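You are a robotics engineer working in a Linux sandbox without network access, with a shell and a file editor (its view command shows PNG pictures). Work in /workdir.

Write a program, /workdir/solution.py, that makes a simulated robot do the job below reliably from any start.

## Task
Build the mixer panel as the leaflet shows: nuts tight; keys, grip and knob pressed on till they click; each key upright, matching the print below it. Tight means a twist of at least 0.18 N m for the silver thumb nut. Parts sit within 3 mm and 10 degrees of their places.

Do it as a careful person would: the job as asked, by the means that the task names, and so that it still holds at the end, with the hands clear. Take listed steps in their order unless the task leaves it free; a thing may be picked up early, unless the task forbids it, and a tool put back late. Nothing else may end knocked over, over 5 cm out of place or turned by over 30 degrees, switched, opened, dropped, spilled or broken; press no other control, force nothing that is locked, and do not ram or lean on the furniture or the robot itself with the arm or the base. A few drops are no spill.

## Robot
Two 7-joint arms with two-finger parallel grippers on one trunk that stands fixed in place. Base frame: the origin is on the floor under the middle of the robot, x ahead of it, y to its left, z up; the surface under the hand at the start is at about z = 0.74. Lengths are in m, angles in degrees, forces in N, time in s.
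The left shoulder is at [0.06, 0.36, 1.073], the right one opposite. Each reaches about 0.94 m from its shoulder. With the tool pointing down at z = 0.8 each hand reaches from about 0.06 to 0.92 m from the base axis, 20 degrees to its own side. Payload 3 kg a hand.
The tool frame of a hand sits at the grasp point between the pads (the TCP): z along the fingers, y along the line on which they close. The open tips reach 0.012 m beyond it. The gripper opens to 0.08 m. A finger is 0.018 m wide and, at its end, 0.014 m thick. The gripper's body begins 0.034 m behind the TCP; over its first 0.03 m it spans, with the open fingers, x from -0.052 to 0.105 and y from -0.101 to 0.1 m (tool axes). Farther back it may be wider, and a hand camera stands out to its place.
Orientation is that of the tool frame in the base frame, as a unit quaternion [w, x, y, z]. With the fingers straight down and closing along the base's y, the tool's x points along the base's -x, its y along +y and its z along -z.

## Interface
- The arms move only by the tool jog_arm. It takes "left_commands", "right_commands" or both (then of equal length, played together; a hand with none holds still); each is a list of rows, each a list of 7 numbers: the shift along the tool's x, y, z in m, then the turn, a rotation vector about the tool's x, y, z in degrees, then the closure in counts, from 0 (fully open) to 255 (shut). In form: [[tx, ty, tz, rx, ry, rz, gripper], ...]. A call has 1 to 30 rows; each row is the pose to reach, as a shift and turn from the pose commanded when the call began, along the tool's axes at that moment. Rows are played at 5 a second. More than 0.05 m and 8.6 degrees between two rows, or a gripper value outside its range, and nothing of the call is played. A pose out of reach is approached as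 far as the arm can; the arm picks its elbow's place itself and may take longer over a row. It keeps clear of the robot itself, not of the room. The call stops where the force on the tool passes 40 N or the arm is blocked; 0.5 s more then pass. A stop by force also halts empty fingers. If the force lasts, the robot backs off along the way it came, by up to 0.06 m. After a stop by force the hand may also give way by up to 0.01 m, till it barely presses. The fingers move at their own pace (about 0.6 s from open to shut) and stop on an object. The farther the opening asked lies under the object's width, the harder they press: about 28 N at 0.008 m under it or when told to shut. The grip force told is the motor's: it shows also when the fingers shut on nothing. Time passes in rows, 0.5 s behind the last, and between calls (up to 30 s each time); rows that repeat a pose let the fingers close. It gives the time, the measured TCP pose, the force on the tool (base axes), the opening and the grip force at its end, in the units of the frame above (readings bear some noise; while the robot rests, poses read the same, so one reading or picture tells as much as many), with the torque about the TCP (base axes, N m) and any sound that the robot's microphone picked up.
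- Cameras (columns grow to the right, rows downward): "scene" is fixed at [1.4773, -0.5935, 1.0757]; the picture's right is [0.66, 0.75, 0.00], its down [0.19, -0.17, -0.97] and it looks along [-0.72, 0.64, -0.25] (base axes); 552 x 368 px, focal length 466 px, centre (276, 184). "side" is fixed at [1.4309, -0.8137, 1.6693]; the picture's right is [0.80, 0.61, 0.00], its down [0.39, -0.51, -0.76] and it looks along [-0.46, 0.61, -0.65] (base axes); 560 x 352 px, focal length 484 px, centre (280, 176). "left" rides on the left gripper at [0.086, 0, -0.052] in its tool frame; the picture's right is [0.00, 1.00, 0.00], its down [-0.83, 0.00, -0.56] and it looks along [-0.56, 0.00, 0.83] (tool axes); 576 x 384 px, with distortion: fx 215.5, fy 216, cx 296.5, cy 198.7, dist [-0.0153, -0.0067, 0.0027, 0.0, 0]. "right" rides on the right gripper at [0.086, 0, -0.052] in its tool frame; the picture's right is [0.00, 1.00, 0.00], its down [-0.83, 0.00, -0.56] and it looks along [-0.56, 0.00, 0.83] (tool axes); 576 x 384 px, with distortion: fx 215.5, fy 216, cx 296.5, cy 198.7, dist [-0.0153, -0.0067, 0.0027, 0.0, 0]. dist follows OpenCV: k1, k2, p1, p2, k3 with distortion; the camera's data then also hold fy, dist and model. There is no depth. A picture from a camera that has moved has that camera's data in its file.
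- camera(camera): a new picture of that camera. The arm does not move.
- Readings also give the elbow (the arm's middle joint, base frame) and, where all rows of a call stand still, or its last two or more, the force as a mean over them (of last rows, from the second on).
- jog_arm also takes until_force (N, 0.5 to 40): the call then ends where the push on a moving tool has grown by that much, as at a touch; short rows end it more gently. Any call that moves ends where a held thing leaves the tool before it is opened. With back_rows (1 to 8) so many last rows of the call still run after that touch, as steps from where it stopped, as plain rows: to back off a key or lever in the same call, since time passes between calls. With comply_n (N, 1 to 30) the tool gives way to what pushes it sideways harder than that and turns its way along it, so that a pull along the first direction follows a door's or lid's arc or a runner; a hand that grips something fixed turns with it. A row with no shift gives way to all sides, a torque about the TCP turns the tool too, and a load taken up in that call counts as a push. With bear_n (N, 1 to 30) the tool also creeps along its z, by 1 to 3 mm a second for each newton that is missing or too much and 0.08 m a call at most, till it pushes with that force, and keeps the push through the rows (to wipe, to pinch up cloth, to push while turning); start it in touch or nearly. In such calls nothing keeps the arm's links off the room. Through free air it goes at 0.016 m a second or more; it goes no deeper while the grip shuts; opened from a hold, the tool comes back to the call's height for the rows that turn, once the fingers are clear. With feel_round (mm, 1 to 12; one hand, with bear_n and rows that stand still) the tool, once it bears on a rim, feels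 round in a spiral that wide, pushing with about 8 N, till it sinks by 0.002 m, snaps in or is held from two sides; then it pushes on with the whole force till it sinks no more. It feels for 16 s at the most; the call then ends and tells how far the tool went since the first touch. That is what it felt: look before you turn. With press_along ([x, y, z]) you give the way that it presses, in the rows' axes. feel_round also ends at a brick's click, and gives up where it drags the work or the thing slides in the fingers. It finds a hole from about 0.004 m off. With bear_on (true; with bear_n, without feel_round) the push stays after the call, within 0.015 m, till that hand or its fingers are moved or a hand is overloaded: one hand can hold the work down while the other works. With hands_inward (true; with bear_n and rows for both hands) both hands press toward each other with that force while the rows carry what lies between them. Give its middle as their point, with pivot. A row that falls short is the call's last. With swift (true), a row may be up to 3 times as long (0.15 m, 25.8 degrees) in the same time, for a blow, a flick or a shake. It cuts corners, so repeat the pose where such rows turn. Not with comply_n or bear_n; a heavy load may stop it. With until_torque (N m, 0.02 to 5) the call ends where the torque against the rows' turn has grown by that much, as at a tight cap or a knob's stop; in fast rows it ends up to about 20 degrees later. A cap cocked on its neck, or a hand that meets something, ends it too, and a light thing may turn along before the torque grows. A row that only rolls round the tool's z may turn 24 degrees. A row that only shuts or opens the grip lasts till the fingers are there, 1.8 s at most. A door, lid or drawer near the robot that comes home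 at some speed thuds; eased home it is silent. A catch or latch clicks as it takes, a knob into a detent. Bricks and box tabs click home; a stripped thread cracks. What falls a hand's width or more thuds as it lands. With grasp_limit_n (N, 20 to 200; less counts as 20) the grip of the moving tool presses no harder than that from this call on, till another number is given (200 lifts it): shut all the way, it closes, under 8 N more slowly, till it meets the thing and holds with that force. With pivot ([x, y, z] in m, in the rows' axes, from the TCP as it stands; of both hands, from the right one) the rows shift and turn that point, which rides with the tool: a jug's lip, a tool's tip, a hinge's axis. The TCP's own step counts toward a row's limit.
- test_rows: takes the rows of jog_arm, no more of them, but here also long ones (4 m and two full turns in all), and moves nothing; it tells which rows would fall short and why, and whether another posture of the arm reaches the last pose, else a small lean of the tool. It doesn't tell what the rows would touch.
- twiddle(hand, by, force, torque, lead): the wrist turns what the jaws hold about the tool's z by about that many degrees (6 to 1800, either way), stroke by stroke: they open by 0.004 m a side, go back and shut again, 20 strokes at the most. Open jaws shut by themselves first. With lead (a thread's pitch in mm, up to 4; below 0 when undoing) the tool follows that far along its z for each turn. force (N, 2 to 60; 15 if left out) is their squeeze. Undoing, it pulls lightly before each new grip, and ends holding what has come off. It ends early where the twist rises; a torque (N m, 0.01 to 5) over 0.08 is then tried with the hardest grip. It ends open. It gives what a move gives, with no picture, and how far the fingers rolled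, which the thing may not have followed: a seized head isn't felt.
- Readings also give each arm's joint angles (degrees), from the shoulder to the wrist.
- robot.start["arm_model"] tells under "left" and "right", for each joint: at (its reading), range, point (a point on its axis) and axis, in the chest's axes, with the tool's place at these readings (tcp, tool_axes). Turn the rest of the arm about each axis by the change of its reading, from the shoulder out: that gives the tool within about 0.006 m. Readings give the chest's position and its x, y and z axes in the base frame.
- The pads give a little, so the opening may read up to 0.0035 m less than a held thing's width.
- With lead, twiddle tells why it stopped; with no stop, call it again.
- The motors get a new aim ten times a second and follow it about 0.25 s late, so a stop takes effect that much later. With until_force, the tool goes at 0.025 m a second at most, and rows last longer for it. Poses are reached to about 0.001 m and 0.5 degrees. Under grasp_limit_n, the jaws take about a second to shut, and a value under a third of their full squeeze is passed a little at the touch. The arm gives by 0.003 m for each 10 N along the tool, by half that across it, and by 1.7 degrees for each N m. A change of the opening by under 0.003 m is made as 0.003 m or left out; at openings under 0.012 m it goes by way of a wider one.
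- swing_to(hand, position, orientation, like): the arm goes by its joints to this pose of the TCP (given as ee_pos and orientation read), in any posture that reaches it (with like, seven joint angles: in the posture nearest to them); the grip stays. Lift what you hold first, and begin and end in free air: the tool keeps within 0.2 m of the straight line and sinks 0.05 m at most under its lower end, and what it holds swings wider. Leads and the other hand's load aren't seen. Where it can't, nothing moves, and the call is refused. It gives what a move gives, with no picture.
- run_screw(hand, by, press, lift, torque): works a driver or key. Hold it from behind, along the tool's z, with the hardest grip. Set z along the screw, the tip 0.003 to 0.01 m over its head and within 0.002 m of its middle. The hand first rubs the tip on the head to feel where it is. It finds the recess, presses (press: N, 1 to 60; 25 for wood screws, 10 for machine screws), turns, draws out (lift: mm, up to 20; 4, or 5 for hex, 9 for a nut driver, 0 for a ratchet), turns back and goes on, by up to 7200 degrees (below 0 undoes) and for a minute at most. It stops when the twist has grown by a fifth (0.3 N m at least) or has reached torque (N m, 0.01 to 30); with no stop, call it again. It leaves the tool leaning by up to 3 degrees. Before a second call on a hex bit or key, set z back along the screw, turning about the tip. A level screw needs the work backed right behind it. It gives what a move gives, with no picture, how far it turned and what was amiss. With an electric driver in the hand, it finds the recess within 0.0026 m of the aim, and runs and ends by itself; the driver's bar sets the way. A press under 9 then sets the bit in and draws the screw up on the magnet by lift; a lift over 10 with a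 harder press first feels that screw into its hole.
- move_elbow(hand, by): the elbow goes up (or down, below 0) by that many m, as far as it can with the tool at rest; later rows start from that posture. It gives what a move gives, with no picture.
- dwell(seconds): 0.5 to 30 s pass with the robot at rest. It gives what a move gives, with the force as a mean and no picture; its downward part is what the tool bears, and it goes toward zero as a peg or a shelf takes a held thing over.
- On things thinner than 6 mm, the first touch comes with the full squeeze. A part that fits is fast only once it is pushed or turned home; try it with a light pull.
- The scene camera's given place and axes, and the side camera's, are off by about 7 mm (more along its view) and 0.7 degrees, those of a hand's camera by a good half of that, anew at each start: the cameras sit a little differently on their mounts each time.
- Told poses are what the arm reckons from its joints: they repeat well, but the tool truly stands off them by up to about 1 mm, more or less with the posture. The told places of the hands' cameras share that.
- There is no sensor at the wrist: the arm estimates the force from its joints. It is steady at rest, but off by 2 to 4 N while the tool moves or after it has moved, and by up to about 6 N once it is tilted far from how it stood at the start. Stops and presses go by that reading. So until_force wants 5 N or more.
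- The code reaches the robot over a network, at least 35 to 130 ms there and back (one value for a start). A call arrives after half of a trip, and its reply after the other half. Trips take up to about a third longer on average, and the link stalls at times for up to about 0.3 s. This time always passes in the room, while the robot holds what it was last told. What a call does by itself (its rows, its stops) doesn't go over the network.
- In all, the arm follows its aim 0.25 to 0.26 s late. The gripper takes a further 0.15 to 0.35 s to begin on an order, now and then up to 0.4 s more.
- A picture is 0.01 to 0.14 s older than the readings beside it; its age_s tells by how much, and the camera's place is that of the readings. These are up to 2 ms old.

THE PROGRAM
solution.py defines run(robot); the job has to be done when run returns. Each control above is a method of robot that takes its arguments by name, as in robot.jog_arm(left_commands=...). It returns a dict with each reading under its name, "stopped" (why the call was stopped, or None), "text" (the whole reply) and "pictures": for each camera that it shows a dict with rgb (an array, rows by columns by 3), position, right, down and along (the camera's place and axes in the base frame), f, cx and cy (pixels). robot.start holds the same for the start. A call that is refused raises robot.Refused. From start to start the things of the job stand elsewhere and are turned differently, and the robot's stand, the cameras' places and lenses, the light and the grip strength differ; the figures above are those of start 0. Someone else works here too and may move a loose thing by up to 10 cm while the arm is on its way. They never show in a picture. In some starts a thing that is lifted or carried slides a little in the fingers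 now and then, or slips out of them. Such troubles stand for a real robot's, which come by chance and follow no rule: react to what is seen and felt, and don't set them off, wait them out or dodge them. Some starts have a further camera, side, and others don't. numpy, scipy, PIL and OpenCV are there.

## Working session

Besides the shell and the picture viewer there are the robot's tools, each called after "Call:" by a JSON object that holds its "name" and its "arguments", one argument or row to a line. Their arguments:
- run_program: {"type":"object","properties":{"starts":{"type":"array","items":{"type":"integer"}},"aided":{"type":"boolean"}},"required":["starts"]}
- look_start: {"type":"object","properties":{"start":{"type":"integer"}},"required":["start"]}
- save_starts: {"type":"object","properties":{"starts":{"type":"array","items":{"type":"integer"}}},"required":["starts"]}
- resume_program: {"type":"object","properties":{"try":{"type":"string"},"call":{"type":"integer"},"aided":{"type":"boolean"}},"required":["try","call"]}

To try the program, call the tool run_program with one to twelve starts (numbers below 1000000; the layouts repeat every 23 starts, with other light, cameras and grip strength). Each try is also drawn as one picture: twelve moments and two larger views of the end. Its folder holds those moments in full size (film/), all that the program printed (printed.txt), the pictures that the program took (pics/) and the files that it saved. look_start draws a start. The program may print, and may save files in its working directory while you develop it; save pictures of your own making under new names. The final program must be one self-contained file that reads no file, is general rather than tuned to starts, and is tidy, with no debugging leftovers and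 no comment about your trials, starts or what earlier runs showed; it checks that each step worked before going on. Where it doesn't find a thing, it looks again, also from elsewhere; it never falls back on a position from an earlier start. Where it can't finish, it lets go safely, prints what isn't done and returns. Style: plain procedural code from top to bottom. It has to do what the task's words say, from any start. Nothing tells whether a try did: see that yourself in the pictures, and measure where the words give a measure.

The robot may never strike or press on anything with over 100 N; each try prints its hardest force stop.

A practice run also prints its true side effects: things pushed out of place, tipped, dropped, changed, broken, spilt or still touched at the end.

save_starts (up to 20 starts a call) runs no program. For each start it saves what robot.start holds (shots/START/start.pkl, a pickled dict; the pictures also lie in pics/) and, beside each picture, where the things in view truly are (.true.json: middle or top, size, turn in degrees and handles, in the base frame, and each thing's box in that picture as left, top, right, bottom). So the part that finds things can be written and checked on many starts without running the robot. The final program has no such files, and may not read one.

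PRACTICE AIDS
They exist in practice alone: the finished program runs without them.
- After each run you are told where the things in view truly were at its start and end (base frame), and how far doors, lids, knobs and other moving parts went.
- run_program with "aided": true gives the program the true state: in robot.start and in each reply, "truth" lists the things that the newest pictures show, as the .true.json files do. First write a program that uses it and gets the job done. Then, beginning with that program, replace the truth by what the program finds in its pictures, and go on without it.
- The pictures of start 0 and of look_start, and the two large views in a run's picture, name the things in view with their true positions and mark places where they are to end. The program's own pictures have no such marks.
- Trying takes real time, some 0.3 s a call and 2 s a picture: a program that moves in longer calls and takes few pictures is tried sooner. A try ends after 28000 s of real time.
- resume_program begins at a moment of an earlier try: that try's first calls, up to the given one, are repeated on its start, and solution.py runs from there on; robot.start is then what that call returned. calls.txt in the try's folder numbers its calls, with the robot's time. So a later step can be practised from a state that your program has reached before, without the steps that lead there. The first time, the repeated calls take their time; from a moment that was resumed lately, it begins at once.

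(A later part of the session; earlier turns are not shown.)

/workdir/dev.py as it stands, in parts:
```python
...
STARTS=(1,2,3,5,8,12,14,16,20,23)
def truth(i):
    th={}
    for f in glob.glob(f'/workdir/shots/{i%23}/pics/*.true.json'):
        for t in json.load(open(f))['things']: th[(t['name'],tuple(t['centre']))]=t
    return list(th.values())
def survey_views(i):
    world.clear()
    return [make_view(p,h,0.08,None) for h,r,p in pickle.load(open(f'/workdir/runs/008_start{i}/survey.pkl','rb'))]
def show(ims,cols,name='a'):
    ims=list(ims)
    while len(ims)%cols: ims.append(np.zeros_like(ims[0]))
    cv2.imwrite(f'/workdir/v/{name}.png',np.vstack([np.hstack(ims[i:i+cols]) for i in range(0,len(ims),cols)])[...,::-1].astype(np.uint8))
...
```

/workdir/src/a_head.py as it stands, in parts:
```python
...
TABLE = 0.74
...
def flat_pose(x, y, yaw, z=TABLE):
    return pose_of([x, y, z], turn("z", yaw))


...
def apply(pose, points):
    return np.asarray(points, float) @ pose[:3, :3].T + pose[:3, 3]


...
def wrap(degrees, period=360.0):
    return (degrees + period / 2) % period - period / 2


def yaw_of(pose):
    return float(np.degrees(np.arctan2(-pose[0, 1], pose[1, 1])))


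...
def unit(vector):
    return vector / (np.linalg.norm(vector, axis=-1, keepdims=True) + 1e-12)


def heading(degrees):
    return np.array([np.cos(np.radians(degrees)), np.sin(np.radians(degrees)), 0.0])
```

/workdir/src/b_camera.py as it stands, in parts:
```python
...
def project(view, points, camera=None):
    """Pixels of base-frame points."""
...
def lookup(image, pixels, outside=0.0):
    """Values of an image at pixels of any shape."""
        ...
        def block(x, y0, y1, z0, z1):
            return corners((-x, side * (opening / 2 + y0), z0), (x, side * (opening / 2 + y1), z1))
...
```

```bash
cd /workdir; cat dev.py; cat g1.py; cat lib0.py; cat src/survey_test.py
```

```text
import pickle,json,glob,os,time
for _f in sorted(glob.glob('/workdir/src/[a-y]_*.py')): exec(compile(open(_f).read(),_f,'exec'))
STARTS=(1,2,3,5,8,12,14,16,20,23)
def truth(i):
    th={}
    for f in glob.glob(f'/workdir/shots/{i%23}/pics/*.true.json'):
        for t in json.load(open(f))['things']: th[(t['name'],tuple(t['centre']))]=t
    return list(th.values())
def survey_views(i):
    world.clear()
    return [make_view(p,h,0.08,None) for h,r,p in pickle.load(open(f'/workdir/runs/008_start{i}/survey.pkl','rb'))]
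def show(ims,cols,name='a'):
    ims=list(ims)
    while len(ims)%cols: ims.append(np.zeros_like(ims[0]))
    cv2.imwrite(f'/workdir/v/{name}.png',np.vstack([np.hstack(ims[i:i+cols]) for i in range(0,len(ims),cols)])[...,::-1].astype(np.uint8))
def dots(v,P,im=None,col=(255,0,255),s=1):
    im=cv2.resize(v['rgb'],None,fx=s,fy=s,interpolation=cv2.INTER_CUBIC) if im is None else im
    for u in project(v,P): cv2.circle(im,tuple(int(x) for x in np.clip((u+0.5)*s,-9999,9999)),1,col,-1)
    return im
from geo import *
cr=np.load('corr4r.npy')
def ch(g): return pack([(rc(g['x'],g['y'],g['lx'],g['ly'],g['lz'],1,40,16),(1,0,0))])
_,Tc=bundle([load(n)[1] for n in range(9,15)],ch,dict(x=0,y=0,lx=105,ly=45,lz=4),['lx','ly'],(0.506,-0.232,177),cr,z0=0.7405)
def bo(g):
    w=(0,1,-1)
    return pack([(rc(0,0,g['hx'],g['hy'],g['z'],1,50,25),w)]+[(ring(a*g['sx'],b*g['sy'],g['r'],g['z'],-1,8),w) for a in(-1,1) for b in (-1,1)]
      +[(rc(g['c%dx'%i],g['c%dy'%i],g['c%dw'%i],g['c%dh'%i],g['cz'],-1,4,3),(0,1,0)) for i in range(3)])
G=dict(hx=138,hy=68,z=1.6,sx=128,sy=58,r=4,cz=3,c0x=-70,c0y=42,c0w=9,c0h=9,c1x=-30,c1y=46,c1w=10,c1h=4,c2x=10,c2y=40,c2w=6,c2h=6)
cl,Tb=bundle([load(n)[1] for n in range(22,28)],bo,G,[k for k in G if k not in('hx','z')],(0.518,0.089,104),cal=True)
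pickle.dump((cr,cl,Tc,Tb),open('g4.pkl','wb'))
M=np.vstack([rc(0,0,.145,.075,z,1,100,50)[:,:3] for z in(0,.022)]+[cyl(a*.128,b*.058,.003,.013,.041) for a in(-1,1) for b in(-1,1)])
r1=[crop(mkcam(load(n)[1],cr),tf(Tc,P),36,6,tf(Tc,M)) for n,P in((15,(-.128,-.058,.02)),(16,(-.128,-.058,.02)),(17,(-.128,-.058,.02)),(18,(-.128,-.058,.02)))]
M=np.vstack([box(.048,-.014,.012,.028,.0016,.028),box(.048,-.014,.005,.003,.028,.046),box(.09,.004,.007,.007,.0016,.01),box(.09,.004,.0035,.0035,.01,.022),box(.072,.05,.007,.007,.0016,.01),cyl(.072,.05,.003,.01,.028)])
r2=[crop(mkcam(load(n)[1],cl),tf(Tb,(.048,-.014,.025)),36,6,tf(Tb,M)) for n in(23,24,26,27)]
r3=[crop(mkcam(load(n)[1],cl),tf(Tb,(.08,.03,.012)),36,6,tf(Tb,M)) for n in(23,24,26,27)]
cv2.imwrite('v/a.png',np.vstack([np.hstack(r) for r in(r1,r2,r3)]))
import numpy as np, pickle, time
from scipy.spatial.transform import Rotation as Rot
S={}
def qR(q): return Rot.from_quat([q[1],q[2],q[3],q[0]]).as_matrix()
def Rq(R):
    x,y,z,w=Rot.from_matrix(R).as_quat(); return [float(w),float(x),float(y),float(z)]
def down(yaw,pitch=0):
    # yaw: direction in which the camera looks ahead (tool -x); pitch>0: camera looks more steeply down
    return Rot.from_euler('z',yaw,degrees=True).as_matrix()@np.diag([-1.,1,-1])@Rot.from_euler('y',pitch,degrees=True).as_matrix()
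def upd(r):
    S['r']=r; return r
def pose(h): return np.array(S['r'][h+'_ee_pos']),qR(S['r'][h+'_orientation'])
def move(robot,h,p,R,grip=0,step=0.04,**kw):
    p=np.array(p,float)
    for _ in range(4):
        p0,R0=pose(h)
        d=R0.T@(p-p0); rv=np.degrees(Rot.from_matrix(R0.T@R).as_rotvec())
        n=max(1,int(np.ceil(max(np.linalg.norm(d)/step,np.linalg.norm(rv)/8))))
        rows=[[*(d*k/n),*(rv*k/n),grip] for k in range(1,min(n,30)+1)]
        r=upd(robot.jog_arm(**{h+'_commands':[[float(x) for x in q] for q in rows]},**kw))
        if n<=30 or r['stopped']: break
    p1,R1=pose(h)
    print('move',h,np.round(p,4),'err',np.round((p1-p)*1000,1),round(np.degrees(Rot.from_matrix(R1.T@R).magnitude()),2),r['stopped'],list(r['pictures']),r['clock'],r[h+'_joint angles'])
    return r
CAM=np.array([0.086,0,-0.052]); AL=np.array([-0.56,0,0.83])
def view(robot,h,target,dist,yaw,pitch,name=None):
    R=down(yaw,pitch)
    c=np.array(target)-dist*(R@AL)
    move(robot,h,c-R@CAM,R)
    return snap(robot,h,name)
def snap(robot,cam,name=None):
    r=robot.camera(camera=cam)
    if name: pickle.dump(r,open(name+'.pkl','wb'))
    return r
import pickle
def tcp(r,h):
    w,x,y,z=r[h+'_orientation']; return pose_of(r[h+'_ee_pos'],Rotation.from_quat([x,y,z,w]).as_matrix())
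def both(robot,r,goals):
    rows={}; n=1
    D={h:inverse(tcp(r,h))@goals[h] for h in HANDS}
    for h in HANDS:
        d,a=gap(np.eye(4),D[h]); n=max(n,int(d/0.045)+1,int(a/8)+1)
    for h in HANDS:
        rv=np.degrees(Rotation.from_matrix(D[h][:3,:3]).as_rotvec())
        rows[h+'_commands']=[[float(v) for v in (*(D[h][:3,3]*k/n),*(rv*k/n),0)] for k in range(1,n+1)]
    return robot.jog_arm(**rows)
def run(robot):
    r=robot.start; out=[]
    far=[t for t in r['truth'] if t['name']=='circuit board'][0]['centre'][1]>0
    r=both(robot,r,{h:pose_of([*r[h+'_ee_pos'][:2],1.12],tcp(r,h)[:3,:3]) for h in HANDS})
    V=[(0.52,0.33,1.12,0,25),(0.68,0.25,1.12,0,15)]
    V+=[(0.5,0.45,0.93,0,20),(0.55,0.17,0.93,0,20),(0.68,0.2,0.92,0,10),(0.7,0.45,0.92,0,10)] if far else [(0.68,0.45,0.93,0,20),(0.68,0.17,0.93,0,15),(0.76,0.17,0.88,0,0),(0.8,0.45,0.88,0,0)]
    for x,y,z,yaw,p in V:
        r=both(robot,r,{h:tool_pose([x,y*s,z],yaw*s,p) for h,s in zip(HANDS,(1,-1))})
        for h in HANDS: out.append((h,{k:v for k,v in r.items() if k not in('pictures','truth','text')},robot.camera(camera=h)['pictures'][h]))
    pickle.dump(out,open('survey.pkl','wb'))
```

```bash
cd /workdir; cat geo.py vis0.py cal1.py; ls runs/008_start1 runs/008_start1/film | head -50; cat shots/1/pics/000_side.true.json | head -60
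```

```text
from vis0 import *
from scipy.optimize import least_squares
def rc(x,y,hx,hy,z,sign,nx,ny,sides=(0,1,2,3)):
    o=[]
    for k,(a,b,n) in enumerate((((-1,-1),(1,-1),nx),((1,-1),(1,1),ny),((1,1),(-1,1),nx),((-1,1),(-1,-1),ny))):
        if k not in sides: continue
        a=np.array([x+a[0]*hx,y+a[1]*hy,z]); b=np.array([x+b[0]*hx,y+b[1]*hy,z]); s=(np.arange(n)+1)/(n+1)
        o.append(np.hstack([a+s[:,None]*(b-a),np.tile(sign*(b-a)/np.linalg.norm(b-a),(n,1))]))
    return np.vstack(o)
def dT(T,v):
    D=np.eye(4); D[:3,:3]=Rot.from_rotvec(v[3:]).as_matrix(); D[:3,3]=v[:3]; return T@D
def bundle(pics,model,G0,free,p0,corr=None,reaches=(9,7,4,2,2),cal=False,z0=0.74):
    mm=lambda g:{k:v/1000 for k,v in g.items()}
    E,W=model(mm(G0)); obs=[]; T0=frame(p0[0],p0[1],np.radians(p0[2]),z0); N=len(pics)
    for p in pics:
        c=handmask(mkcam(p,corr)); v=np.zeros(6)
        for reach in reaches:
            q,n,ok,g=find_edges(c,dT(T0,v),E,W,reach)
            f=lambda v:np.r_[((project(c,tf(dT(T0,v),E[ok,:3]))-q[ok])*n[ok]).sum(1),v/0.005]
            s=least_squares(f,v,loss='cauchy',f_scale=reach/5,x_scale=0.001); v=s.x
        obs.append((q,n,ok))
    def res(x,show=False):
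        g=dict(G0); g.update({k:G0[k]+x[10+6*N+i]*1000 for i,k in enumerate(free)}); E,_=model(mm(g))
        T=frame(p0[0]+x[6],p0[1]+x[7],np.radians(p0[2])+x[8],z0+x[9]); out=[]
        for i,(p,(q,n,ok)) in enumerate(zip(pics,obs)):
            c=mkcam(p,x[:6] if cal else corr); d=x[10+6*i:16+6*i]; c['pos']=c['pos']+d[:3]; c['R']=Rot.from_rotvec(d[3:]).as_matrix()@c['R']
            r=((project(c,tf(T,E[ok,:3]))-q[ok])*n[ok]).sum(1)/0.2; out+=[np.sign(r)*np.sqrt(np.log1p(r*r)),d/([0.0003]*3+[0.001]*3)]
            if show: print(i,ok.sum(),np.round(np.median(abs(r))*0.2,3),np.round(d[:3]*1000,2),np.round(np.degrees(d[3:]),3))
        out+=[[x[9]/0.001],x[:6]/0.01,x[10+6*N:]/0.01]
        if show: print({k:round(float(v),2) for k,v in g.items()})
        return np.concatenate(out)
    s=least_squares(res,np.zeros(10+6*N+len(free)),x_scale=0.001,max_nfev=40); x=s.x
    res(x,True); print(np.round(x[:3]*1000,2),np.round(np.degrees(x[3:6]),3),x[6:10]*1000)
    return x[:6],frame(p0[0]+x[6],p0[1]+x[7],np.radians(p0[2])+x[8],z0+x[9])
def pack(L): return np.vstack([e for e,w in L]),np.vstack([np.tile(w,(len(e),1)) for e,w in L]).astype(float)
def crop(c,P,half,s,marks=None):
    u=project(c,np.array(P)); M=np.array([[s,0,half*s-s*u[0]],[0,s,half*s-s*u[1]]])
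    im=cv2.warpAffine(c['rgb'],M,(2*half*s,2*half*s),flags=cv2.INTER_CUBIC)
    if marks is not None:
        for q in (project(c,marks)-u+half)*s: cv2.circle(im,(int(q[0]),int(q[1])),1,(255,0,255),-1)
    return im[::-1,::-1,::-1]
def box(x,y,hx,hy,z0,z1): return np.vstack([rc(x,y,hx,hy,z,1,8,8)[:,:3] for z in (z0,z1)]+[[[x+a*hx,y+b*hy,z] for z in np.linspace(z0,z1,6)] for a in(-1,1) for b in(-1,1)])
def cyl(x,y,r,z0,z1): return np.vstack([ring(x,y,r,z,1,20)[:,:3] for z in (z0,z1)])
import numpy as np, cv2, pickle
from scipy.spatial.transform import Rotation as Rot
from scipy.ndimage import map_coordinates
def mkcam(p,corr=None):
    R=np.array([p['right'],p['down'],p['along']],float).T
    u,_,vt=np.linalg.svd(R); R=u@vt
    pos=np.array(p['position'],float)
    if corr is not None:
        pos=pos+R@corr[:3]; R=R@Rot.from_rotvec(corr[3:]).as_matrix()
    return dict(R=R,pos=pos,fx=p['f'],fy=p.get('fy',p['f']),cx=p['cx'],cy=p['cy'],dist=np.array(p.get('dist',np.zeros(5)),float),rgb=p['rgb'])
def project(c,P):
    Q=(np.asarray(P)-c['pos'])@c['R']
    z=np.maximum(Q[...,2],1e-3); x=Q[...,0]/z; y=Q[...,1]/z
    k1,k2,p1,p2,k3=c['dist']; r2=x*x+y*y; r2c=np.minimum(r2,4.5)
    g=1+k1*r2c+k2*r2c**2+k3*r2c**3
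    u=x*g+2*p1*x*y+p2*(r2+2*x*x); v=y*g+p1*(r2+2*y*y)+2*p2*x*y
    return np.stack([c['fx']*u+c['cx'],c['fy']*v+c['cy']],-1)
def frame(x,y,yaw,z=0.74):
    T=np.eye(4); c,s=np.cos(yaw),np.sin(yaw); T[:2,:2]=[[c,-s],[s,c]]; T[:3,3]=[x,y,z]; return T
def tf(T,P): return np.asarray(P)@T[:3,:3].T+T[:3,3]
def ortho(c,T,x0,x1,y0,y1,res,z=0):
    xs=np.arange(x0,x1,res)+res/2; ys=np.arange(y1,y0,-res)-res/2
    X,Y=np.meshgrid(xs,ys); uv=project(c,tf(T,np.stack([X,Y,np.full_like(X,z)],-1))).astype(np.float32)
    return cv2.remap(c['rgb'],uv[...,0],uv[...,1],cv2.INTER_CUBIC)
def grid(im,x0,x1,y0,y1,res,step=0.01):
    im=im.copy()
    for x in np.arange(np.ceil(x0/step),x1/step):
        u=int((x*step-x0)/res); cv2.line(im,(u,0),(u,8),(255,255,0),1); 
        if int(x)%2==0: cv2.putText(im,str(int(round(x*step*1000))),(u-10,20),0,0.35,(255,255,0))
    for y in np.arange(np.ceil(y0/step),y1/step):
        v=int((y1-y*step)/res); cv2.line(im,(0,v),(8,v),(255,255,0),1); cv2.putText(im,str(int(round(y*step*1000))),(10,v+3),0,0.35,(255,255,0))
    return im
def load(n,run='006_start4'): return pickle.load(open(f'/workdir/runs/{run}/c{n:02d}.pkl','rb'))
def seg(a,b,step=0.004,gap=0.0015):
    a=np.array(a,float); b=np.array(b,float); L=np.linalg.norm(b-a); t=(b-a)/L
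    s=np.linspace(gap,L-gap,max(2,int((L-2*gap)/step)+1))
    return np.hstack([a+s[:,None]*t,np.tile(t,(len(s),1))])
def rect(x,y,hx,hy,z,sign=1,**k):
    c=[(x-hx,y-hy,z),(x+hx,y-hy,z),(x+hx,y+hy,z),(x-hx,y+hy,z)]
    E=np.vstack([seg(c[i],c[(i+1)%4],**k) for i in range(4)]); E[:,3:]*=sign; return E
def ring(x,y,r,z,sign=1,n=12):
    a=np.arange(n)*2*np.pi/n
    return np.stack([x+r*np.cos(a),y+r*np.sin(a),np.full(n,z),-sign*np.sin(a),sign*np.cos(a),np.zeros(n)],1)
def sample(img,uv):
    uv=uv.astype(np.float32)
    return np.stack([map_coordinates(img[...,k],[uv[...,1],uv[...,0]],order=1,mode='nearest') for k in range(3)],-1)
def find_edges(c,T,E,w,reach):
    """w: colour weights; the left of the tangent (seen from above) is higher in that channel"""
    if 'img' not in c: c['img']=cv2.GaussianBlur(c['rgb'].astype(np.float32),(0,0),0.7)
    P=tf(T,E[:,:3]); uv=project(c,P); t=project(c,tf(T,E[:,:3]+1e-4*E[:,3:6]))-uv
    t/=np.linalg.norm(t,axis=1,keepdims=True)+1e-12; n=np.stack([t[:,1],-t[:,0]],1)
    s=np.arange(-reach-1,reach+1.01,0.5)
    prof=sum(sample(c['img'],uv[:,None]+s[None,:,None]*n[:,None]+k*t[:,None]) for k in (-0.8,0,0.8))/3
    prof=prof@np.asarray(w,float) if np.ndim(w)==1 else np.einsum('nsk,nk->ns',prof,w)
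    g=prof[:,2:]-prof[:,:-2]; s=s[1:-1]
    i=np.argmax((g*np.exp(-0.5*(s/(reach))**2))[:,1:-1],1)+1; a=np.arange(len(i))
    for _ in range(2):
        i=np.clip(i+(g[a,i+1]>g[a,i])*1-(g[a,i-1]>g[a,i])*1,1,len(s)-2)
    g0,g1,g2=g[a,i-1],g[a,i],g[a,i+1]
    d=s[i]+0.5*np.clip(0.5*(g0-g2)/np.minimum(g0-2*g1+g2,-1e-6),-1,1)
    H,W=c['rgb'].shape[:2]
    ok=(g1>3)&(g1>=g0)&(g1>=g2)&(uv[:,0]>4)&(uv[:,0]<W-5)&(uv[:,1]>4)&(uv[:,1]<H-5)
    if 'mask' in c: ok&=c['mask'][np.clip(uv[:,1],0,H-1).astype(int),np.clip(uv[:,0],0,W-1).astype(int)]==0
    return uv+d[:,None]*n,n,ok,g1
def draw(c,P,im=None,s=3,col=(255,0,255)):
    if im is None: im=cv2.resize(c['rgb'],None,fx=s,fy=s,interpolation=cv2.INTER_CUBIC)
    for u in project(c,P): cv2.circle(im,tuple(int(x) for x in (u+0.5)*s),1,col,-1)
    return im
def handmask(c):
    m=np.zeros(c['rgb'].shape[:2],np.uint8)
    cv2.fillPoly(m,[np.array([[60,384],[150,290],[160,255],[230,255],[230,340],[170,384]]),np.array([[530,384],[440,290],[430,255],[362,255],[362,340],[420,384]])],1)
    m[370:]=1; c['mask']=m; return c
from vis0 import *
from scipy.optimize import least_squares
G0=dict(hx=145,hy=75,z=2,sx=128,sy=58,r=3.5,k0=-90,kp=32,k5=90,y1=4,y2=-36,kw=10,fx=48,fy=-14,fw=13,fh=29,ox=72,oy=50,orr=11)
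def plate(g):
    g={k:v/1000 for k,v in g.items()}; z=g['z']
    def rc(x,y,hx,hy,sign,nx,ny):
        o=[]
        for (a,b,n) in (((-1,-1),(1,-1),nx),((1,-1),(1,1),ny),((1,1),(-1,1),nx),((-1,1),(-1,-1),ny)):
            a=np.array([x+a[0]*hx,y+a[1]*hy,z]); b=np.array([x+b[0]*hx,y+b[1]*hy,z]); s=(np.arange(n)+1)/(n+1)
            o.append(np.hstack([a+s[:,None]*(b-a),np.tile(sign*(b-a)/np.linalg.norm(b-a),(n,1))]))
        return np.vstack(o)
    L=[rc(0,0,g['hx'],g['hy'],1,50,25),rc(g['fx'],g['fy'],g['fw'],g['fh'],-1,5,12),ring(g['ox'],g['oy'],g['orr'],z,-1,16)]
    L+=[ring(a*g['sx'],b*g['sy'],g['r'],z,-1,8) for a in(-1,1) for b in (-1,1)]
    L+=[rc(x,y,g['kw'],g['kw'],-1,4,4) for x in [g['k0']+i*g['kp'] for i in range(4)]+[g['k5']] for y in (g['y1'],g['y2'])]
    return np.vstack(L)
pics=[load(n)[1] for n in range(9)]
def dT(T,v):
    D=np.eye(4); D[:3,:3]=Rot.from_rotvec(v[3:]).as_matrix(); D[:3,3]=v[:3]; return T@D
free=[k for k in G0 if k not in('z',)]
E=plate(G0); obs=[]; T0=frame(0.679,-0.664,np.radians(-82))
for p in pics:
    c=handmask(mkcam(p)); v=np.zeros(6)
    for reach in (9,7,4,2,2):
        q,n,ok,g=find_edges(c,dT(T0,v),E,(1,0,0),reach)
        f=lambda v:np.r_[((project(c,tf(dT(T0,v),E[ok,:3]))-q[ok])*n[ok]).sum(1),v/0.01]
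        s=least_squares(f,v,loss='cauchy',f_scale=reach/5,x_scale=0.001); v=s.x
    print(ok.sum(),np.round(np.median(abs(s.fun)),2),np.round(v[:3]*1000,1),np.round(np.degrees(v[3:]),2))
    obs.append((q,n,ok))
def res(x,show=False):
    g=dict(G0); g.update({k:G0[k]+x[10+6*9+i]*1000 for i,k in enumerate(free)}); E=plate(g)
    T=frame(0.679+x[6],-0.664+x[7],np.radians(-82)+x[8],0.74+x[9]); out=[]
    for i,(p,(q,n,ok)) in enumerate(zip(pics,obs)):
        c=mkcam(p,x[:6]); d=x[10+6*i:16+6*i]; c['pos']=c['pos']+d[:3]; c['R']=Rot.from_rotvec(d[3:]).as_matrix()@c['R']
        r=((project(c,tf(T,E[ok,:3]))-q[ok])*n[ok]).sum(1)/0.2; out+=[np.sign(r)*np.sqrt(np.log1p(r*r)),d/([0.0003]*3+[0.001]*3)]
        if show: print(i,np.round(np.median(abs(r))*0.2,3),np.round(d[:3]*1000,2),np.round(np.degrees(d[3:]),3))
    out.append([(g['hx']-145)/0.01,x[9]/0.001])
    if show: print({k:round(float(v),2) for k,v in g.items()})
    return np.concatenate(out)
s=least_squares(res,np.zeros(10+54+len(free)),x_scale=0.001,max_nfev=40)
res(s.x,True); print(np.round(s.x[:3]*1000,2),np.round(np.degrees(s.x[3:6]),3),s.x[6:10]*1000)
print('sd',np.sqrt(np.diag(np.linalg.inv(s.jac.T@s.jac)))[:10]*1000)
np.save('corr4r.npy',s.x[:6])
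runs/008_start1:
calls.txt
film
film.png
pics
printed.txt
solution.py
survey.pkl

runs/008_start1/film:
00_0s.png
01_0s.png
02_5s.png
03_5s.png
04_5s.png
05_5s.png
06_11s.png
07_11s.png
08_11s.png
09_11s.png
10_15s.png
11_15s.png
{"time_s": 0.0, "things": [{"name": "panel chassis", "centre": [0.767, 0.188, 0.76], "size": [0.29, 0.15, 0.041], "yaw": 97.0, "tilt": 0, "foot_top_z": [0.74, 0.781], "box": [288, 133, 406, 229]}, {"name": "circuit board", "centre": [0.804, -0.147, 0.763], "size": [0.276, 0.136, 0.046], "yaw": 175.0, "tilt": 0, "foot_top_z": [0.74, 0.786], "box": [197, 203, 307, 325]}, {"name": "face plate", "centre": [0.641, 0.55, 0.752], "size": [0.29, 0.15, 0.025], "yaw": 97.0, "tilt": 0, "foot_top_z": [0.74, 0.765], "box": [358, 74, 452, 138]}, {"name": "silver thumb nut", "centre": [0.488, 0.391, 0.748], "size": [0.026, 0.026, 0.017], "yaw": -130.0, "tilt": 0, "foot_top_z": [0.74, 0.757], "box": [332, 90, 340, 99]}, {"name": "silver thumb nut", "centre": [0.589, 0.123, 0.748], "size": [0.026, 0.026, 0.017], "yaw": -40.0, "tilt": 0, "foot_top_z": [0.74, 0.757], "box": [283, 144, 292, 153]}, {"name": "silver thumb nut", "centre": [0.639, 0.171, 0.748], "size": [0.026, 0.026, 0.017], "yaw": 92.0, "tilt": 0, "foot_top_z": [0.74, 0.757], "box": [307, 147, 317, 157]}, {"name": "silver thumb nut", "centre": [0.51, 0.469, 0.748], "size": [0.026, 0.026, 0.017], "yaw": -81.0, "tilt": 0, "foot_top_z": [0.74, 0.757], "box": [355, 85, 363, 93]}, {"name": "red key cap", "centre": [0.851, -0.021, 0.748], "size": [0.018, 0.018, 0.016], "yaw": -96.0, "tilt": 0, "foot_top_z": [0.74, 0.756], "box": [300, 236, 311, 248]}, {"name": "red key cap", "centre": [0.529, -0.3, 0.748], "size": [0.018, 0.018, 0.016], "yaw": -154.0, "tilt": 0, "foot_top_z": [0.74, 0.756], "box": [130, 202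, 142, 213]}, {"name": "red key cap", "centre": [0.589, 0.332, 0.748], "size": [0.018, 0.018, 0.016], "yaw": 11.0, "tilt": 0, "foot_top_z": [0.74, 0.756], "box": [339, 116, 348, 124]}, {"name": "red key cap", "centre": [0.637, 0.249, 0.748], "size": [0.018, 0.018, 0.016], "yaw": 158.0, "tilt": 0, "foot_top_z": [0.74, 0.756], "box": [329, 136, 337, 145]}, {"name": "green key cap", "centre": [0.553, 0.047, 0.748], "size": [0.018, 0.018, 0.016], "yaw": -117.0, "tilt": 0, "foot_top_z": [0.74, 0.756], "box": [254, 149, 261, 158]}, {"name": "green key cap", "centre": [0.547, 0.187, 0.748], "size": [0.018, 0.018, 0.016], "yaw": -53.0, "tilt": 0, "foot_top_z": [0.74, 0.756], "box": [293, 127, 300, 136]}, {"name": "green key cap", "centre": [0.358, -0.046, 0.748], "size": [0.018, 0.018, 0.016], "yaw": -170.0, "tilt": 0, "foot_top_z": [0.74, 0.756], "box": [190, 123, 199, 132]}, {"name": "green key cap", "centre": [0.599, -0.135, 0.748], "size": [0.018, 0.018, 0.016], "yaw": -172.0, "tilt": 0, "foot_top_z": [0.74, 0.756], "box": [203, 189, 214, 200]}, {"name": "white key cap", "centre": [0.377, -0.082, 0.748], "size": [0.018, 0.018, 0.016], "yaw": -6.0, "tilt": 0, "foot_top_z": [0.74, 0.756], "box": [182, 132, 191, 141]}]}
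```

View /workdir/start0/pics/000_side.png

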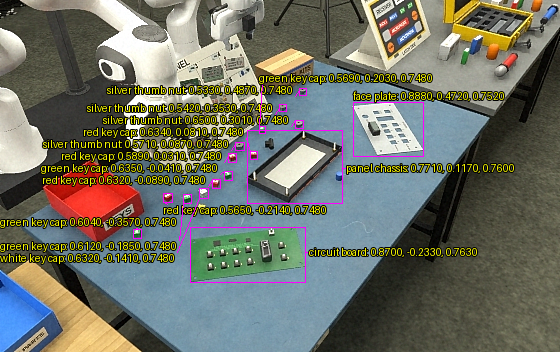

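```bash
cd /workdir; cat > t1.py <<'E'
from dev import *
V=survey_views(1)
show([v['rgb'] for v in V[:6]],2,'a')
ims=[]
for i in range(23):
    im=np.full((330,400,3),255,np.uint8)
    f=lambda x,y:(int(200-y*220),int(320-(x-0.0)*220*1.3))
    f=lambda x,y:(int(200-y*230),int(300-x*230))
    for s in(1,-1): cv2.circle(im,f(0.06,0.36*s),int(0.78*230),(200,200,200),1)
    for t in truth(i):
        T=flat_pose(*t['centre'][:2],t['yaw']); h=np.array(t['size'])/2
        c={'panel chassis':(0,0,0),'circuit board':(0,160,0),'face plate':(150,150,150),'silver thumb nut':(100,100,100),'red key cap':(255,0,0),'green key cap':(0,200,0)}.get(t['name'],(0,0,255))
        P=apply(T,[[-h[0],-h[1],0],[h[0],-h[1],0],[h[0],h[1],0],[-h[0],h[1],0]])
        cv2.polylines(im,[np.array([f(*p[:2]) for p in P])],True,c,1)
        if h[0]>0.1: cv2.line(im,f(*P[0,:2]),f(*P[1,:2]),(255,128,0),2)
    cv2.putText(im,str(i),(5,60),0,0.7,(0,0,0))
    ims.append(im[30:250])
show(ims,4,'b')
E
python t1.py
```

```text
(no output)
```

View /workdir/v/a.png

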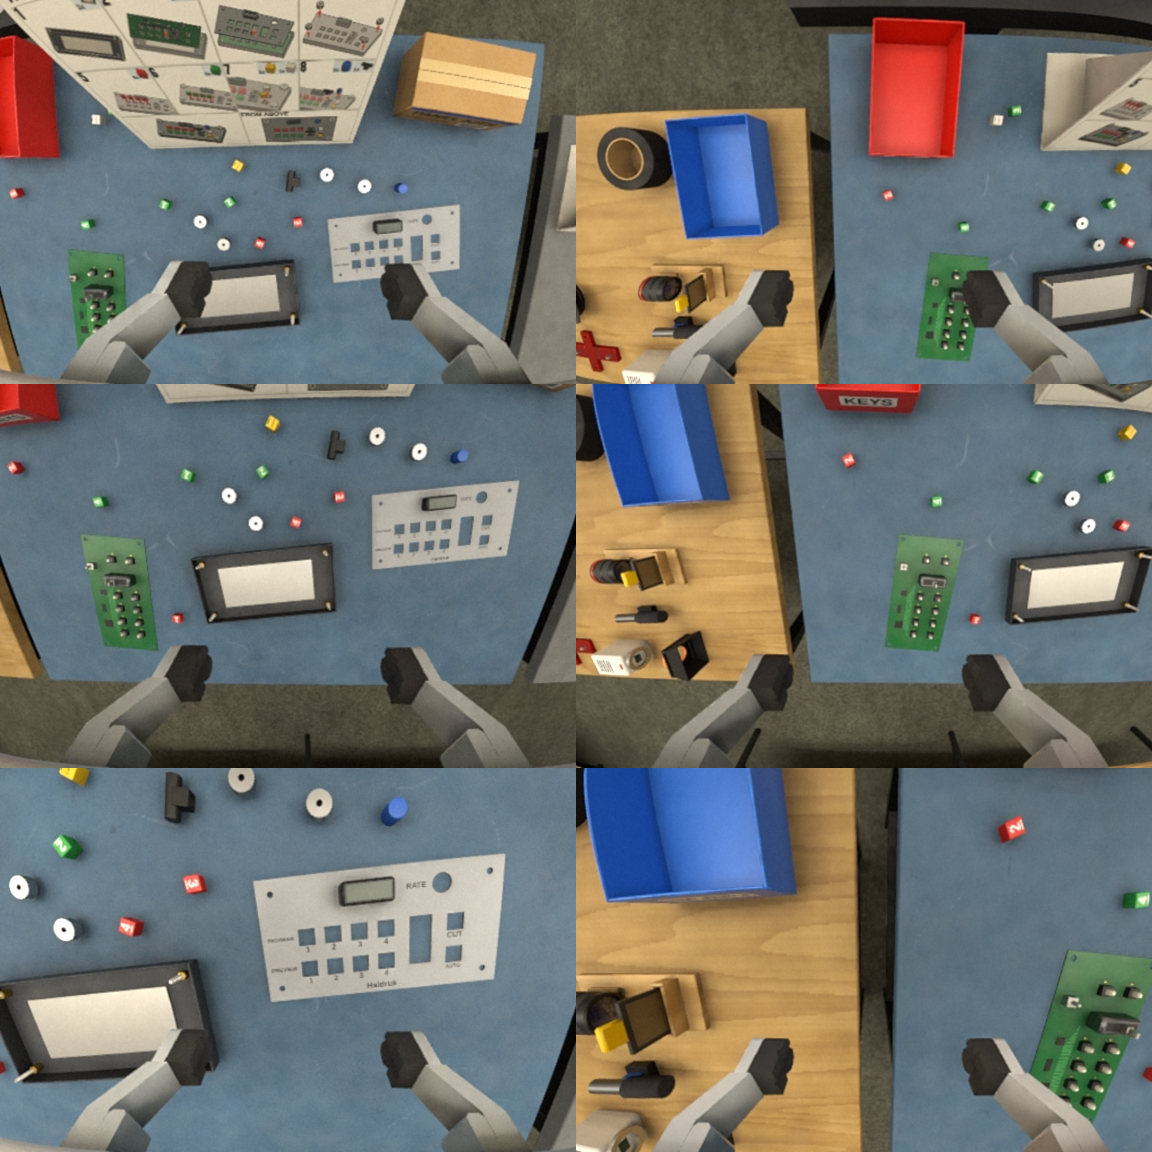

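View /workdir/v/b.png

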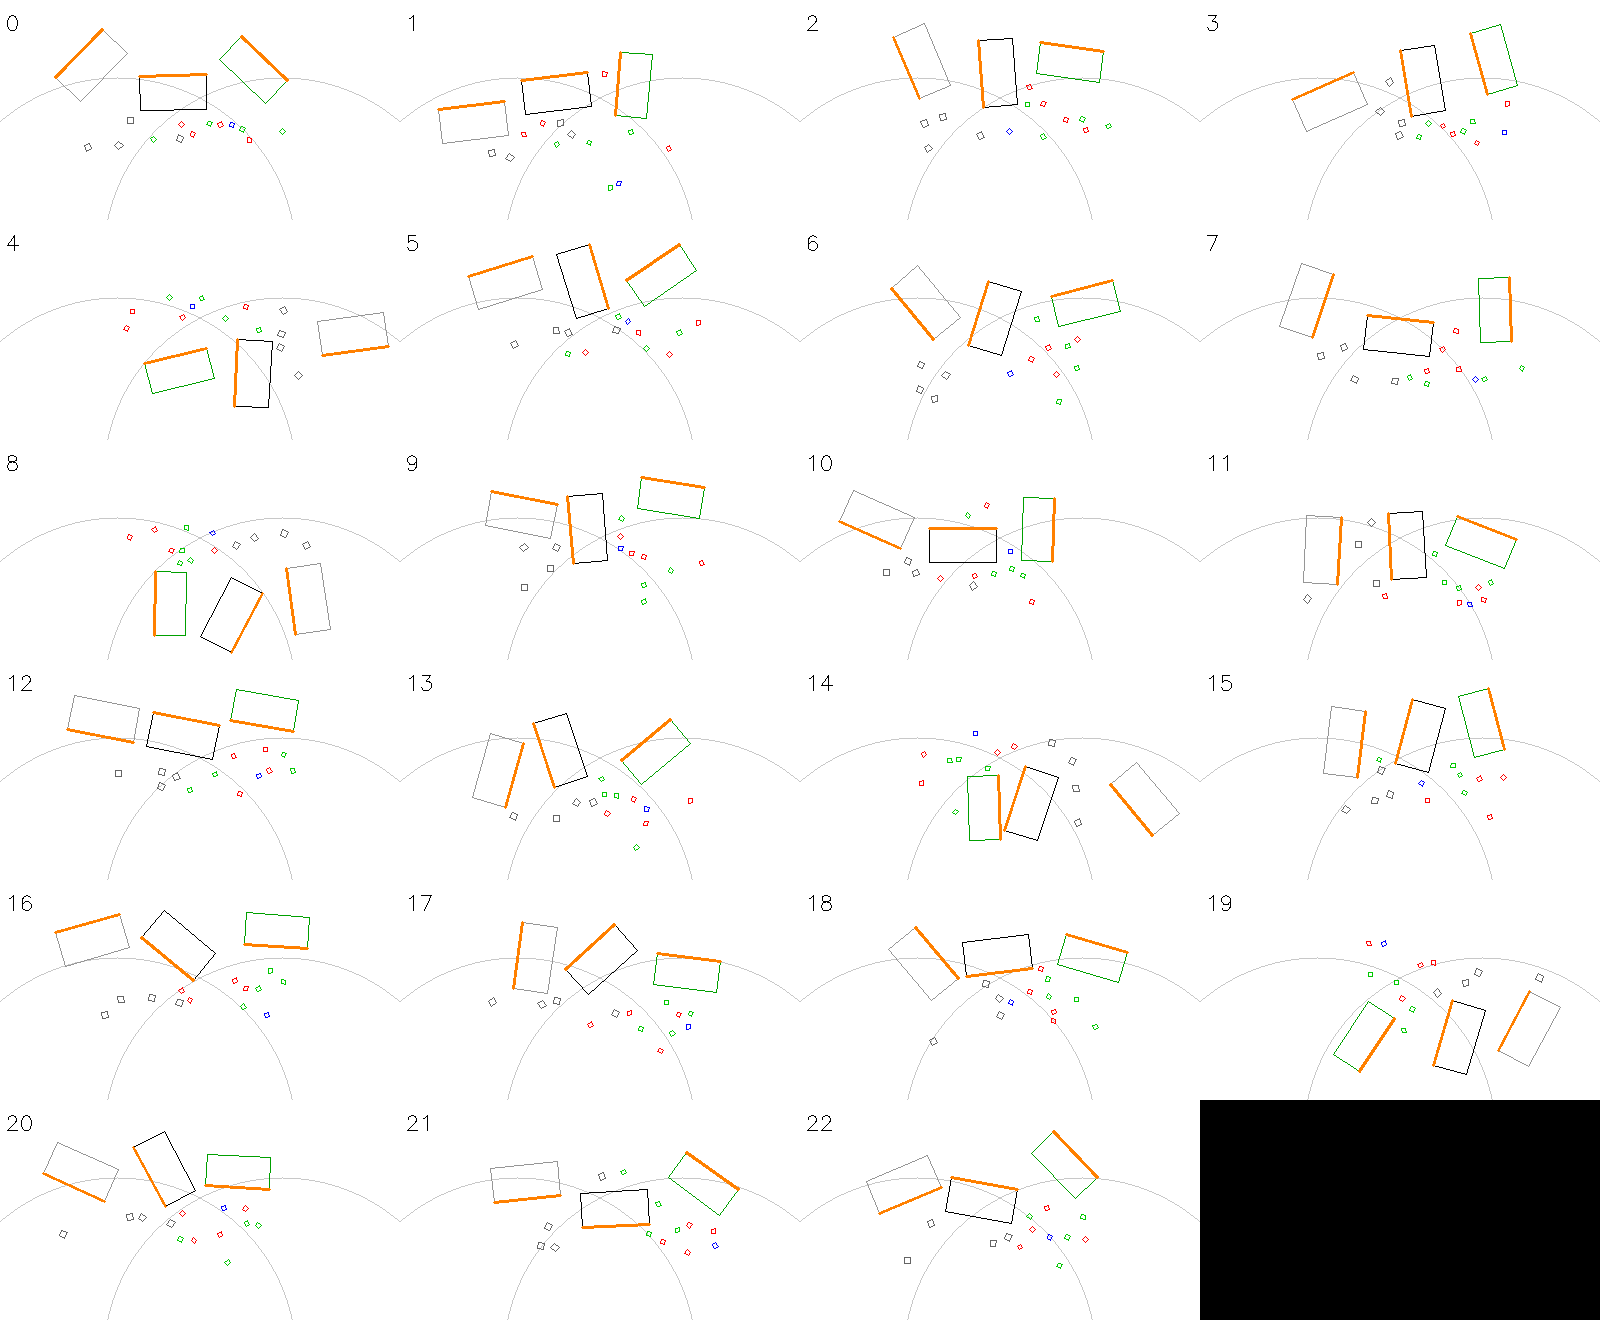

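```bash
cd /workdir; cat > src/c_large.py <<'E'


# ---------------------------------------------------------------- the large parts: shapes

STUDS = [(x, y) for x in (-0.128, 0.128) for y in (-0.058, 0.058)]
KEY_PLACES = {**{f"red {n + 1}": (-0.09 + 0.032 * n, 0.004) for n in range(4)},
              **{f"green {n + 1}": (-0.09 + 0.032 * n, -0.036) for n in range(4)},
              "yellow": (0.09, -0.036), "white": (0.09, 0.004)}
KNOB_PLACE, FADER_PLACE, DISPLAY_PLACE = (0.072, 0.05), (0.048, -0.014), (-0.022, 0.05)
HALF_SIZE = {"chassis": (0.145, 0.075), "board": (0.138, 0.068), "plate": (0.145, 0.075)}
CHIPS = [(-0.07, 0.042, 0.0094, 0.0094), (-0.03, 0.046, 0.0104, 0.0044), (0.01, 0.04, 0.0064, 0.0064)]
WALL_TOP, LINER_TOP, STUD_TOP = 0.024, 0.0085, 0.041

# Boxes that make up each part: x, y, half length, half width, top.
BLOCKS = {
    "chassis": [(0, 0, 0.1, 0.045, LINER_TOP)] + [(0, s * 0.073, 0.145, 0.002, WALL_TOP) for s in (-1, 1)]
    + [(s * 0.143, 0, 0.002, 0.075, WALL_TOP) for s in (-1, 1)] + [(*at, 0.004, 0.004, STUD_TOP) for at in STUDS],
    "board": [(0, 0, 0.138, 0.068, 0.003), (*FADER_PLACE, 0.012, 0.028, 0.026), (*FADER_PLACE, 0.006, 0.006, 0.046),
              (*KNOB_PLACE, 0.007, 0.007, 0.025)] + [(*at, 0.007, 0.007, 0.019) for at in KEY_PLACES.values()],
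    "plate": [(0, 0, 0.145, 0.075, 0.003), (*DISPLAY_PLACE, 0.029, 0.012, 0.025)]}


def outline(x, y, half_x, half_y, z, step=0.005):
    """Points along a rectangle, each with the edge's direction; the inside lies to the left of it."""
    ends = np.array([[x - half_x, y - half_y, z], [x + half_x, y - half_y, z],
                     [x + half_x, y + half_y, z], [x - half_x, y + half_y, z]])
    sides = []
    for start, end in zip(ends, np.roll(ends, -1, 0)):
        count = max(2, int(np.linalg.norm(end - start) / step))
        shares = np.arange(1, count + 1)[:, None] / (count + 1)
        sides.append(np.c_[start + shares * (end - start), np.tile(unit(end - start), (count, 1))])
    return np.vstack(sides)


def circle(x, y, radius, z, count=8):
    angles = np.arange(count) * 2 * np.pi / count
    cos, sin, zero = np.cos(angles), np.sin(angles), np.zeros(count)
    return np.c_[x + radius * cos, y + radius * sin, zero + z, -sin, cos, zero]


def edges(lines, colour):
    """Edge points, with the mix of red, green and blue that is greater inside than outside."""
    lines = np.vstack(lines)
    return np.c_[lines, np.tile(colour, (len(lines), 1))]


EDGES = {
    "chassis": np.vstack([edges([outline(0, 0, 0.1, 0.045, LINER_TOP)], (1, 0, 0))]),
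    "board": np.vstack([edges([outline(0, 0, 0.138, 0.068, 0.0016)], (0, 1, -1)),
                        edges([circle(*at, 0.0037, 0.0016) for at in STUDS], (0, -1, 1)),
                        edges([outline(*chip, 0.0029, 0.004) for chip in CHIPS], (0, -1, 0))]),
    "plate": np.vstack([edges([outline(0, 0, 0.145, 0.075, 0.002)], (1, 0, 0)),
                        edges([circle(*at, 0.0035, 0.002) for at in STUDS] + [circle(*KNOB_PLACE, 0.0112, 0.002, 16)]
                              + [outline(*at, 0.01, 0.01, 0.002) for at in KEY_PLACES.values()]
                              + [outline(*FADER_PLACE, 0.0133, 0.0293, 0.002)], (-1, 0, 0))])}


# ---------------------------------------------------------------- the map of the table

CELL = 0.005
MAP_X, MAP_Y = np.meshgrid(np.arange(0.05, 1.3, CELL), np.arange(-1.1, 1.1, CELL), indexing="ij")
COLOURS = ("table", "green", "pale", "dark", "red", "tan")


def colour_masks(view):
    """Per pixel, which of COLOURS it has."""
    red, green, light = np.moveaxis(view["tint"], -1, 0)
    neutral = (red > 0.15) & (red < 0.62) & (np.abs(green - 0.45 * red) < 0.11)
    return np.stack([(np.abs(red) < 0.13) & (np.abs(green) < 0.1) & (light > -0.9), green - 0.5 * red > 0.18,
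                     neutral & (light > 0.14), neutral & (light <= 0.14), red - 1.5 * green > 0.45,
                     (red > 0.62) & (green > 0.33 * red) & (green < 0.8 * red)], -1).astype(np.float32)


def colour_map(views, z=TABLE):
    """Per colour, its share at each cell of the level z; and which cells were seen."""
    points = np.stack([MAP_X, MAP_Y, np.full_like(MAP_X, z)], -1)
    total, weights = 0, 0
    for view in views:
        pixels = project(view, points)
        offsets = points - view["camera"][:3, 3]
        weight = lookup(view["free"], pixels) * (offsets @ view["camera"][:3, 2] > 0.05) / (offsets ** 2).sum(-1) ** 2
        masks = colour_masks(view)
        total = total + np.dstack([lookup(masks[..., :3], pixels), lookup(masks[..., 3:], pixels)]) * weight[..., None]
        weights = weights + weight
    shares = (total / (weights[..., None] + 1e-6)).astype(np.float32)
    return dict(zip(COLOURS, np.moveaxis(shares, -1, 0)), seen=(weights > 0.1).astype(np.float32))


def within(x, y, block, margin=0.0):
    return (np.abs(x - block[0]) < block[2] + margin) & (np.abs(y - block[1]) < block[3] + margin)


def pattern(name, x, y):
    """What a part looks like from above: pairs of a colour and its weight at each local x, y."""
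    body = within(x, y, (0, 0, *HALF_SIZE[name]))
    around = within(x, y, (0, 0, *HALF_SIZE[name]), 0.02) & ~body
    switches = np.any([within(x, y, (*at, 0.009, 0.009)) for at in KEY_PLACES.values()], 0) \
        | within(x, y, (*FADER_PLACE, 0.013, 0.029)) | within(x, y, (*KNOB_PLACE, 0.009, 0.009))
    if name == "chassis":
        liner = within(x, y, BLOCKS[name][0])
        return [("pale", 1.0 * liner - 1.0 * (body & ~liner)), ("dark", 1.0 * (body & ~liner) - 0.5 * liner - around),
                ("table", 0.5 * around)]
    if name == "board":
        return [("green", 1.0 * body - 2.0 * switches - around)]
    openings = switches | within(x, y, BLOCKS[name][1])
    return [("pale", 1.0 * body - 2.0 * openings - around), ("table", 0.5 * around)]


def best_match(shares, pattern_at, radius, allowed, yaws=range(0, 360, 4), z=TABLE):
    """The pose on the map that suits a pattern best, and its score: 1 for a perfect match."""
    steps = np.arange(-round(radius / CELL), round(radius / CELL) + 1) * CELL
    x, y = np.meshgrid(steps, steps, indexing="ij")
    best = (None, -1.0)
    for yaw in yaws:
        cos, sin = heading(yaw)[:2]
        layers = pattern_at(cos * x + sin * y, cos * y - sin * x)
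        score = sum(cv2.filter2D(shares[colour], -1, weight.astype(np.float32), borderType=cv2.BORDER_CONSTANT)
                    for colour, weight in layers) / sum(weight.clip(0).sum() for _, weight in layers)
        cell = np.unravel_index(np.argmax(np.where(allowed, score, -1)), score.shape)
        if score[cell] > best[1]:
            best = (flat_pose(MAP_X[cell], MAP_Y[cell], yaw, z), float(score[cell]))
    return best


def spot_large(name, shares, allowed):
    return best_match(shares, lambda x, y: pattern(name, x, y), 0.19, allowed)
E
cat > t1.py <<'E'
from dev import *
N={'chassis':'panel chassis','board':'circuit board','plate':'face plate'}
ims=[]
for i in STARTS:
    V=survey_views(i)[:4]; t0=time.time(); S=colour_map(V); o=[]
    for n in N:
        p,s=spot_large(n,S,S['seen']>0); t=[t for t in truth(i) if t['name']==N[n]][0]
        o.append((n,np.round((p[:2,3]-t['centre'][:2])*1000),round(wrap(yaw_of(p)-t['yaw'])),round(s,2)))
    print(i,o,round(time.time()-t0,1))
    C=dict(table=(60,90,140),green=(0,200,0),pale=(255,255,255),dark=(90,60,60),red=(255,0,0),tan=(230,170,60))
    ims.append(sum(S[k][...,None]*np.array(c) for k,c in C.items()).clip(0,255)[::-1,::-1])
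show(ims,3)
E
python t1.py
```

```text
1 [('chassis', array([3., 2.]), -1, 0.74), ('board', array([1., 2.]), 1, 0.78), ('plate', array([ 4., -0.]), -1, 0.85)] 3.9
2 [('chassis', array([-2.,  1.]), -180, 0.56), ('board', array([-1., -5.]), 2, 0.77), ('plate', array([ 2., -4.]), 1, 0.84)] 3.8
3 [('chassis', array([-3., -5.]), 179, 0.67), ('board', array([-1., -6.]), 0, 0.77), ('plate', array([-1., -0.]), -2, 0.84)] 3.9
5 [('chassis', array([3., 5.]), 3, 0.62), ('board', array([-3., -2.]), 0, 0.78), ('plate', array([1., 3.]), 1, 0.78)] 3.9
8 [('chassis', array([ 1., -3.]), 176, 0.64), ('board', array([8., 8.]), 1, 0.63), ('plate', array([ -4., -14.]), 0, 0.83)] 4.0
12 [('chassis', array([2., 1.]), -3, 0.71), ('board', array([ 4., -3.]), 0, 0.79), ('plate', array([-2., -4.]), 1, 0.85)] 3.7
14 [('chassis', array([1., 7.]), -2, 0.67), ('board', array([-0., -5.]), -2, 0.65), ('plate', array([-3., -1.]), 0, 0.87)] 4.0
16 [('chassis', array([ 1., -3.]), 178, 0.66), ('board', array([-3., -6.]), 2, 0.76), ('plate', array([-7., -7.]), -2, 0.83)] 3.9
20 [('chassis', array([16., -4.]), 176, 0.56), ('board', array([8., 1.]), 1, 0.68), ('plate', array([ 3., -1.]), 2, 0.79)] 3.7
23 [('chassis', array([ 4., -2.]), 1, 0.78), ('board', array([-0., -7.]), 2, 0.81), ('plate', array([2., 3.]), 0, 0.77)] 3.6
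```

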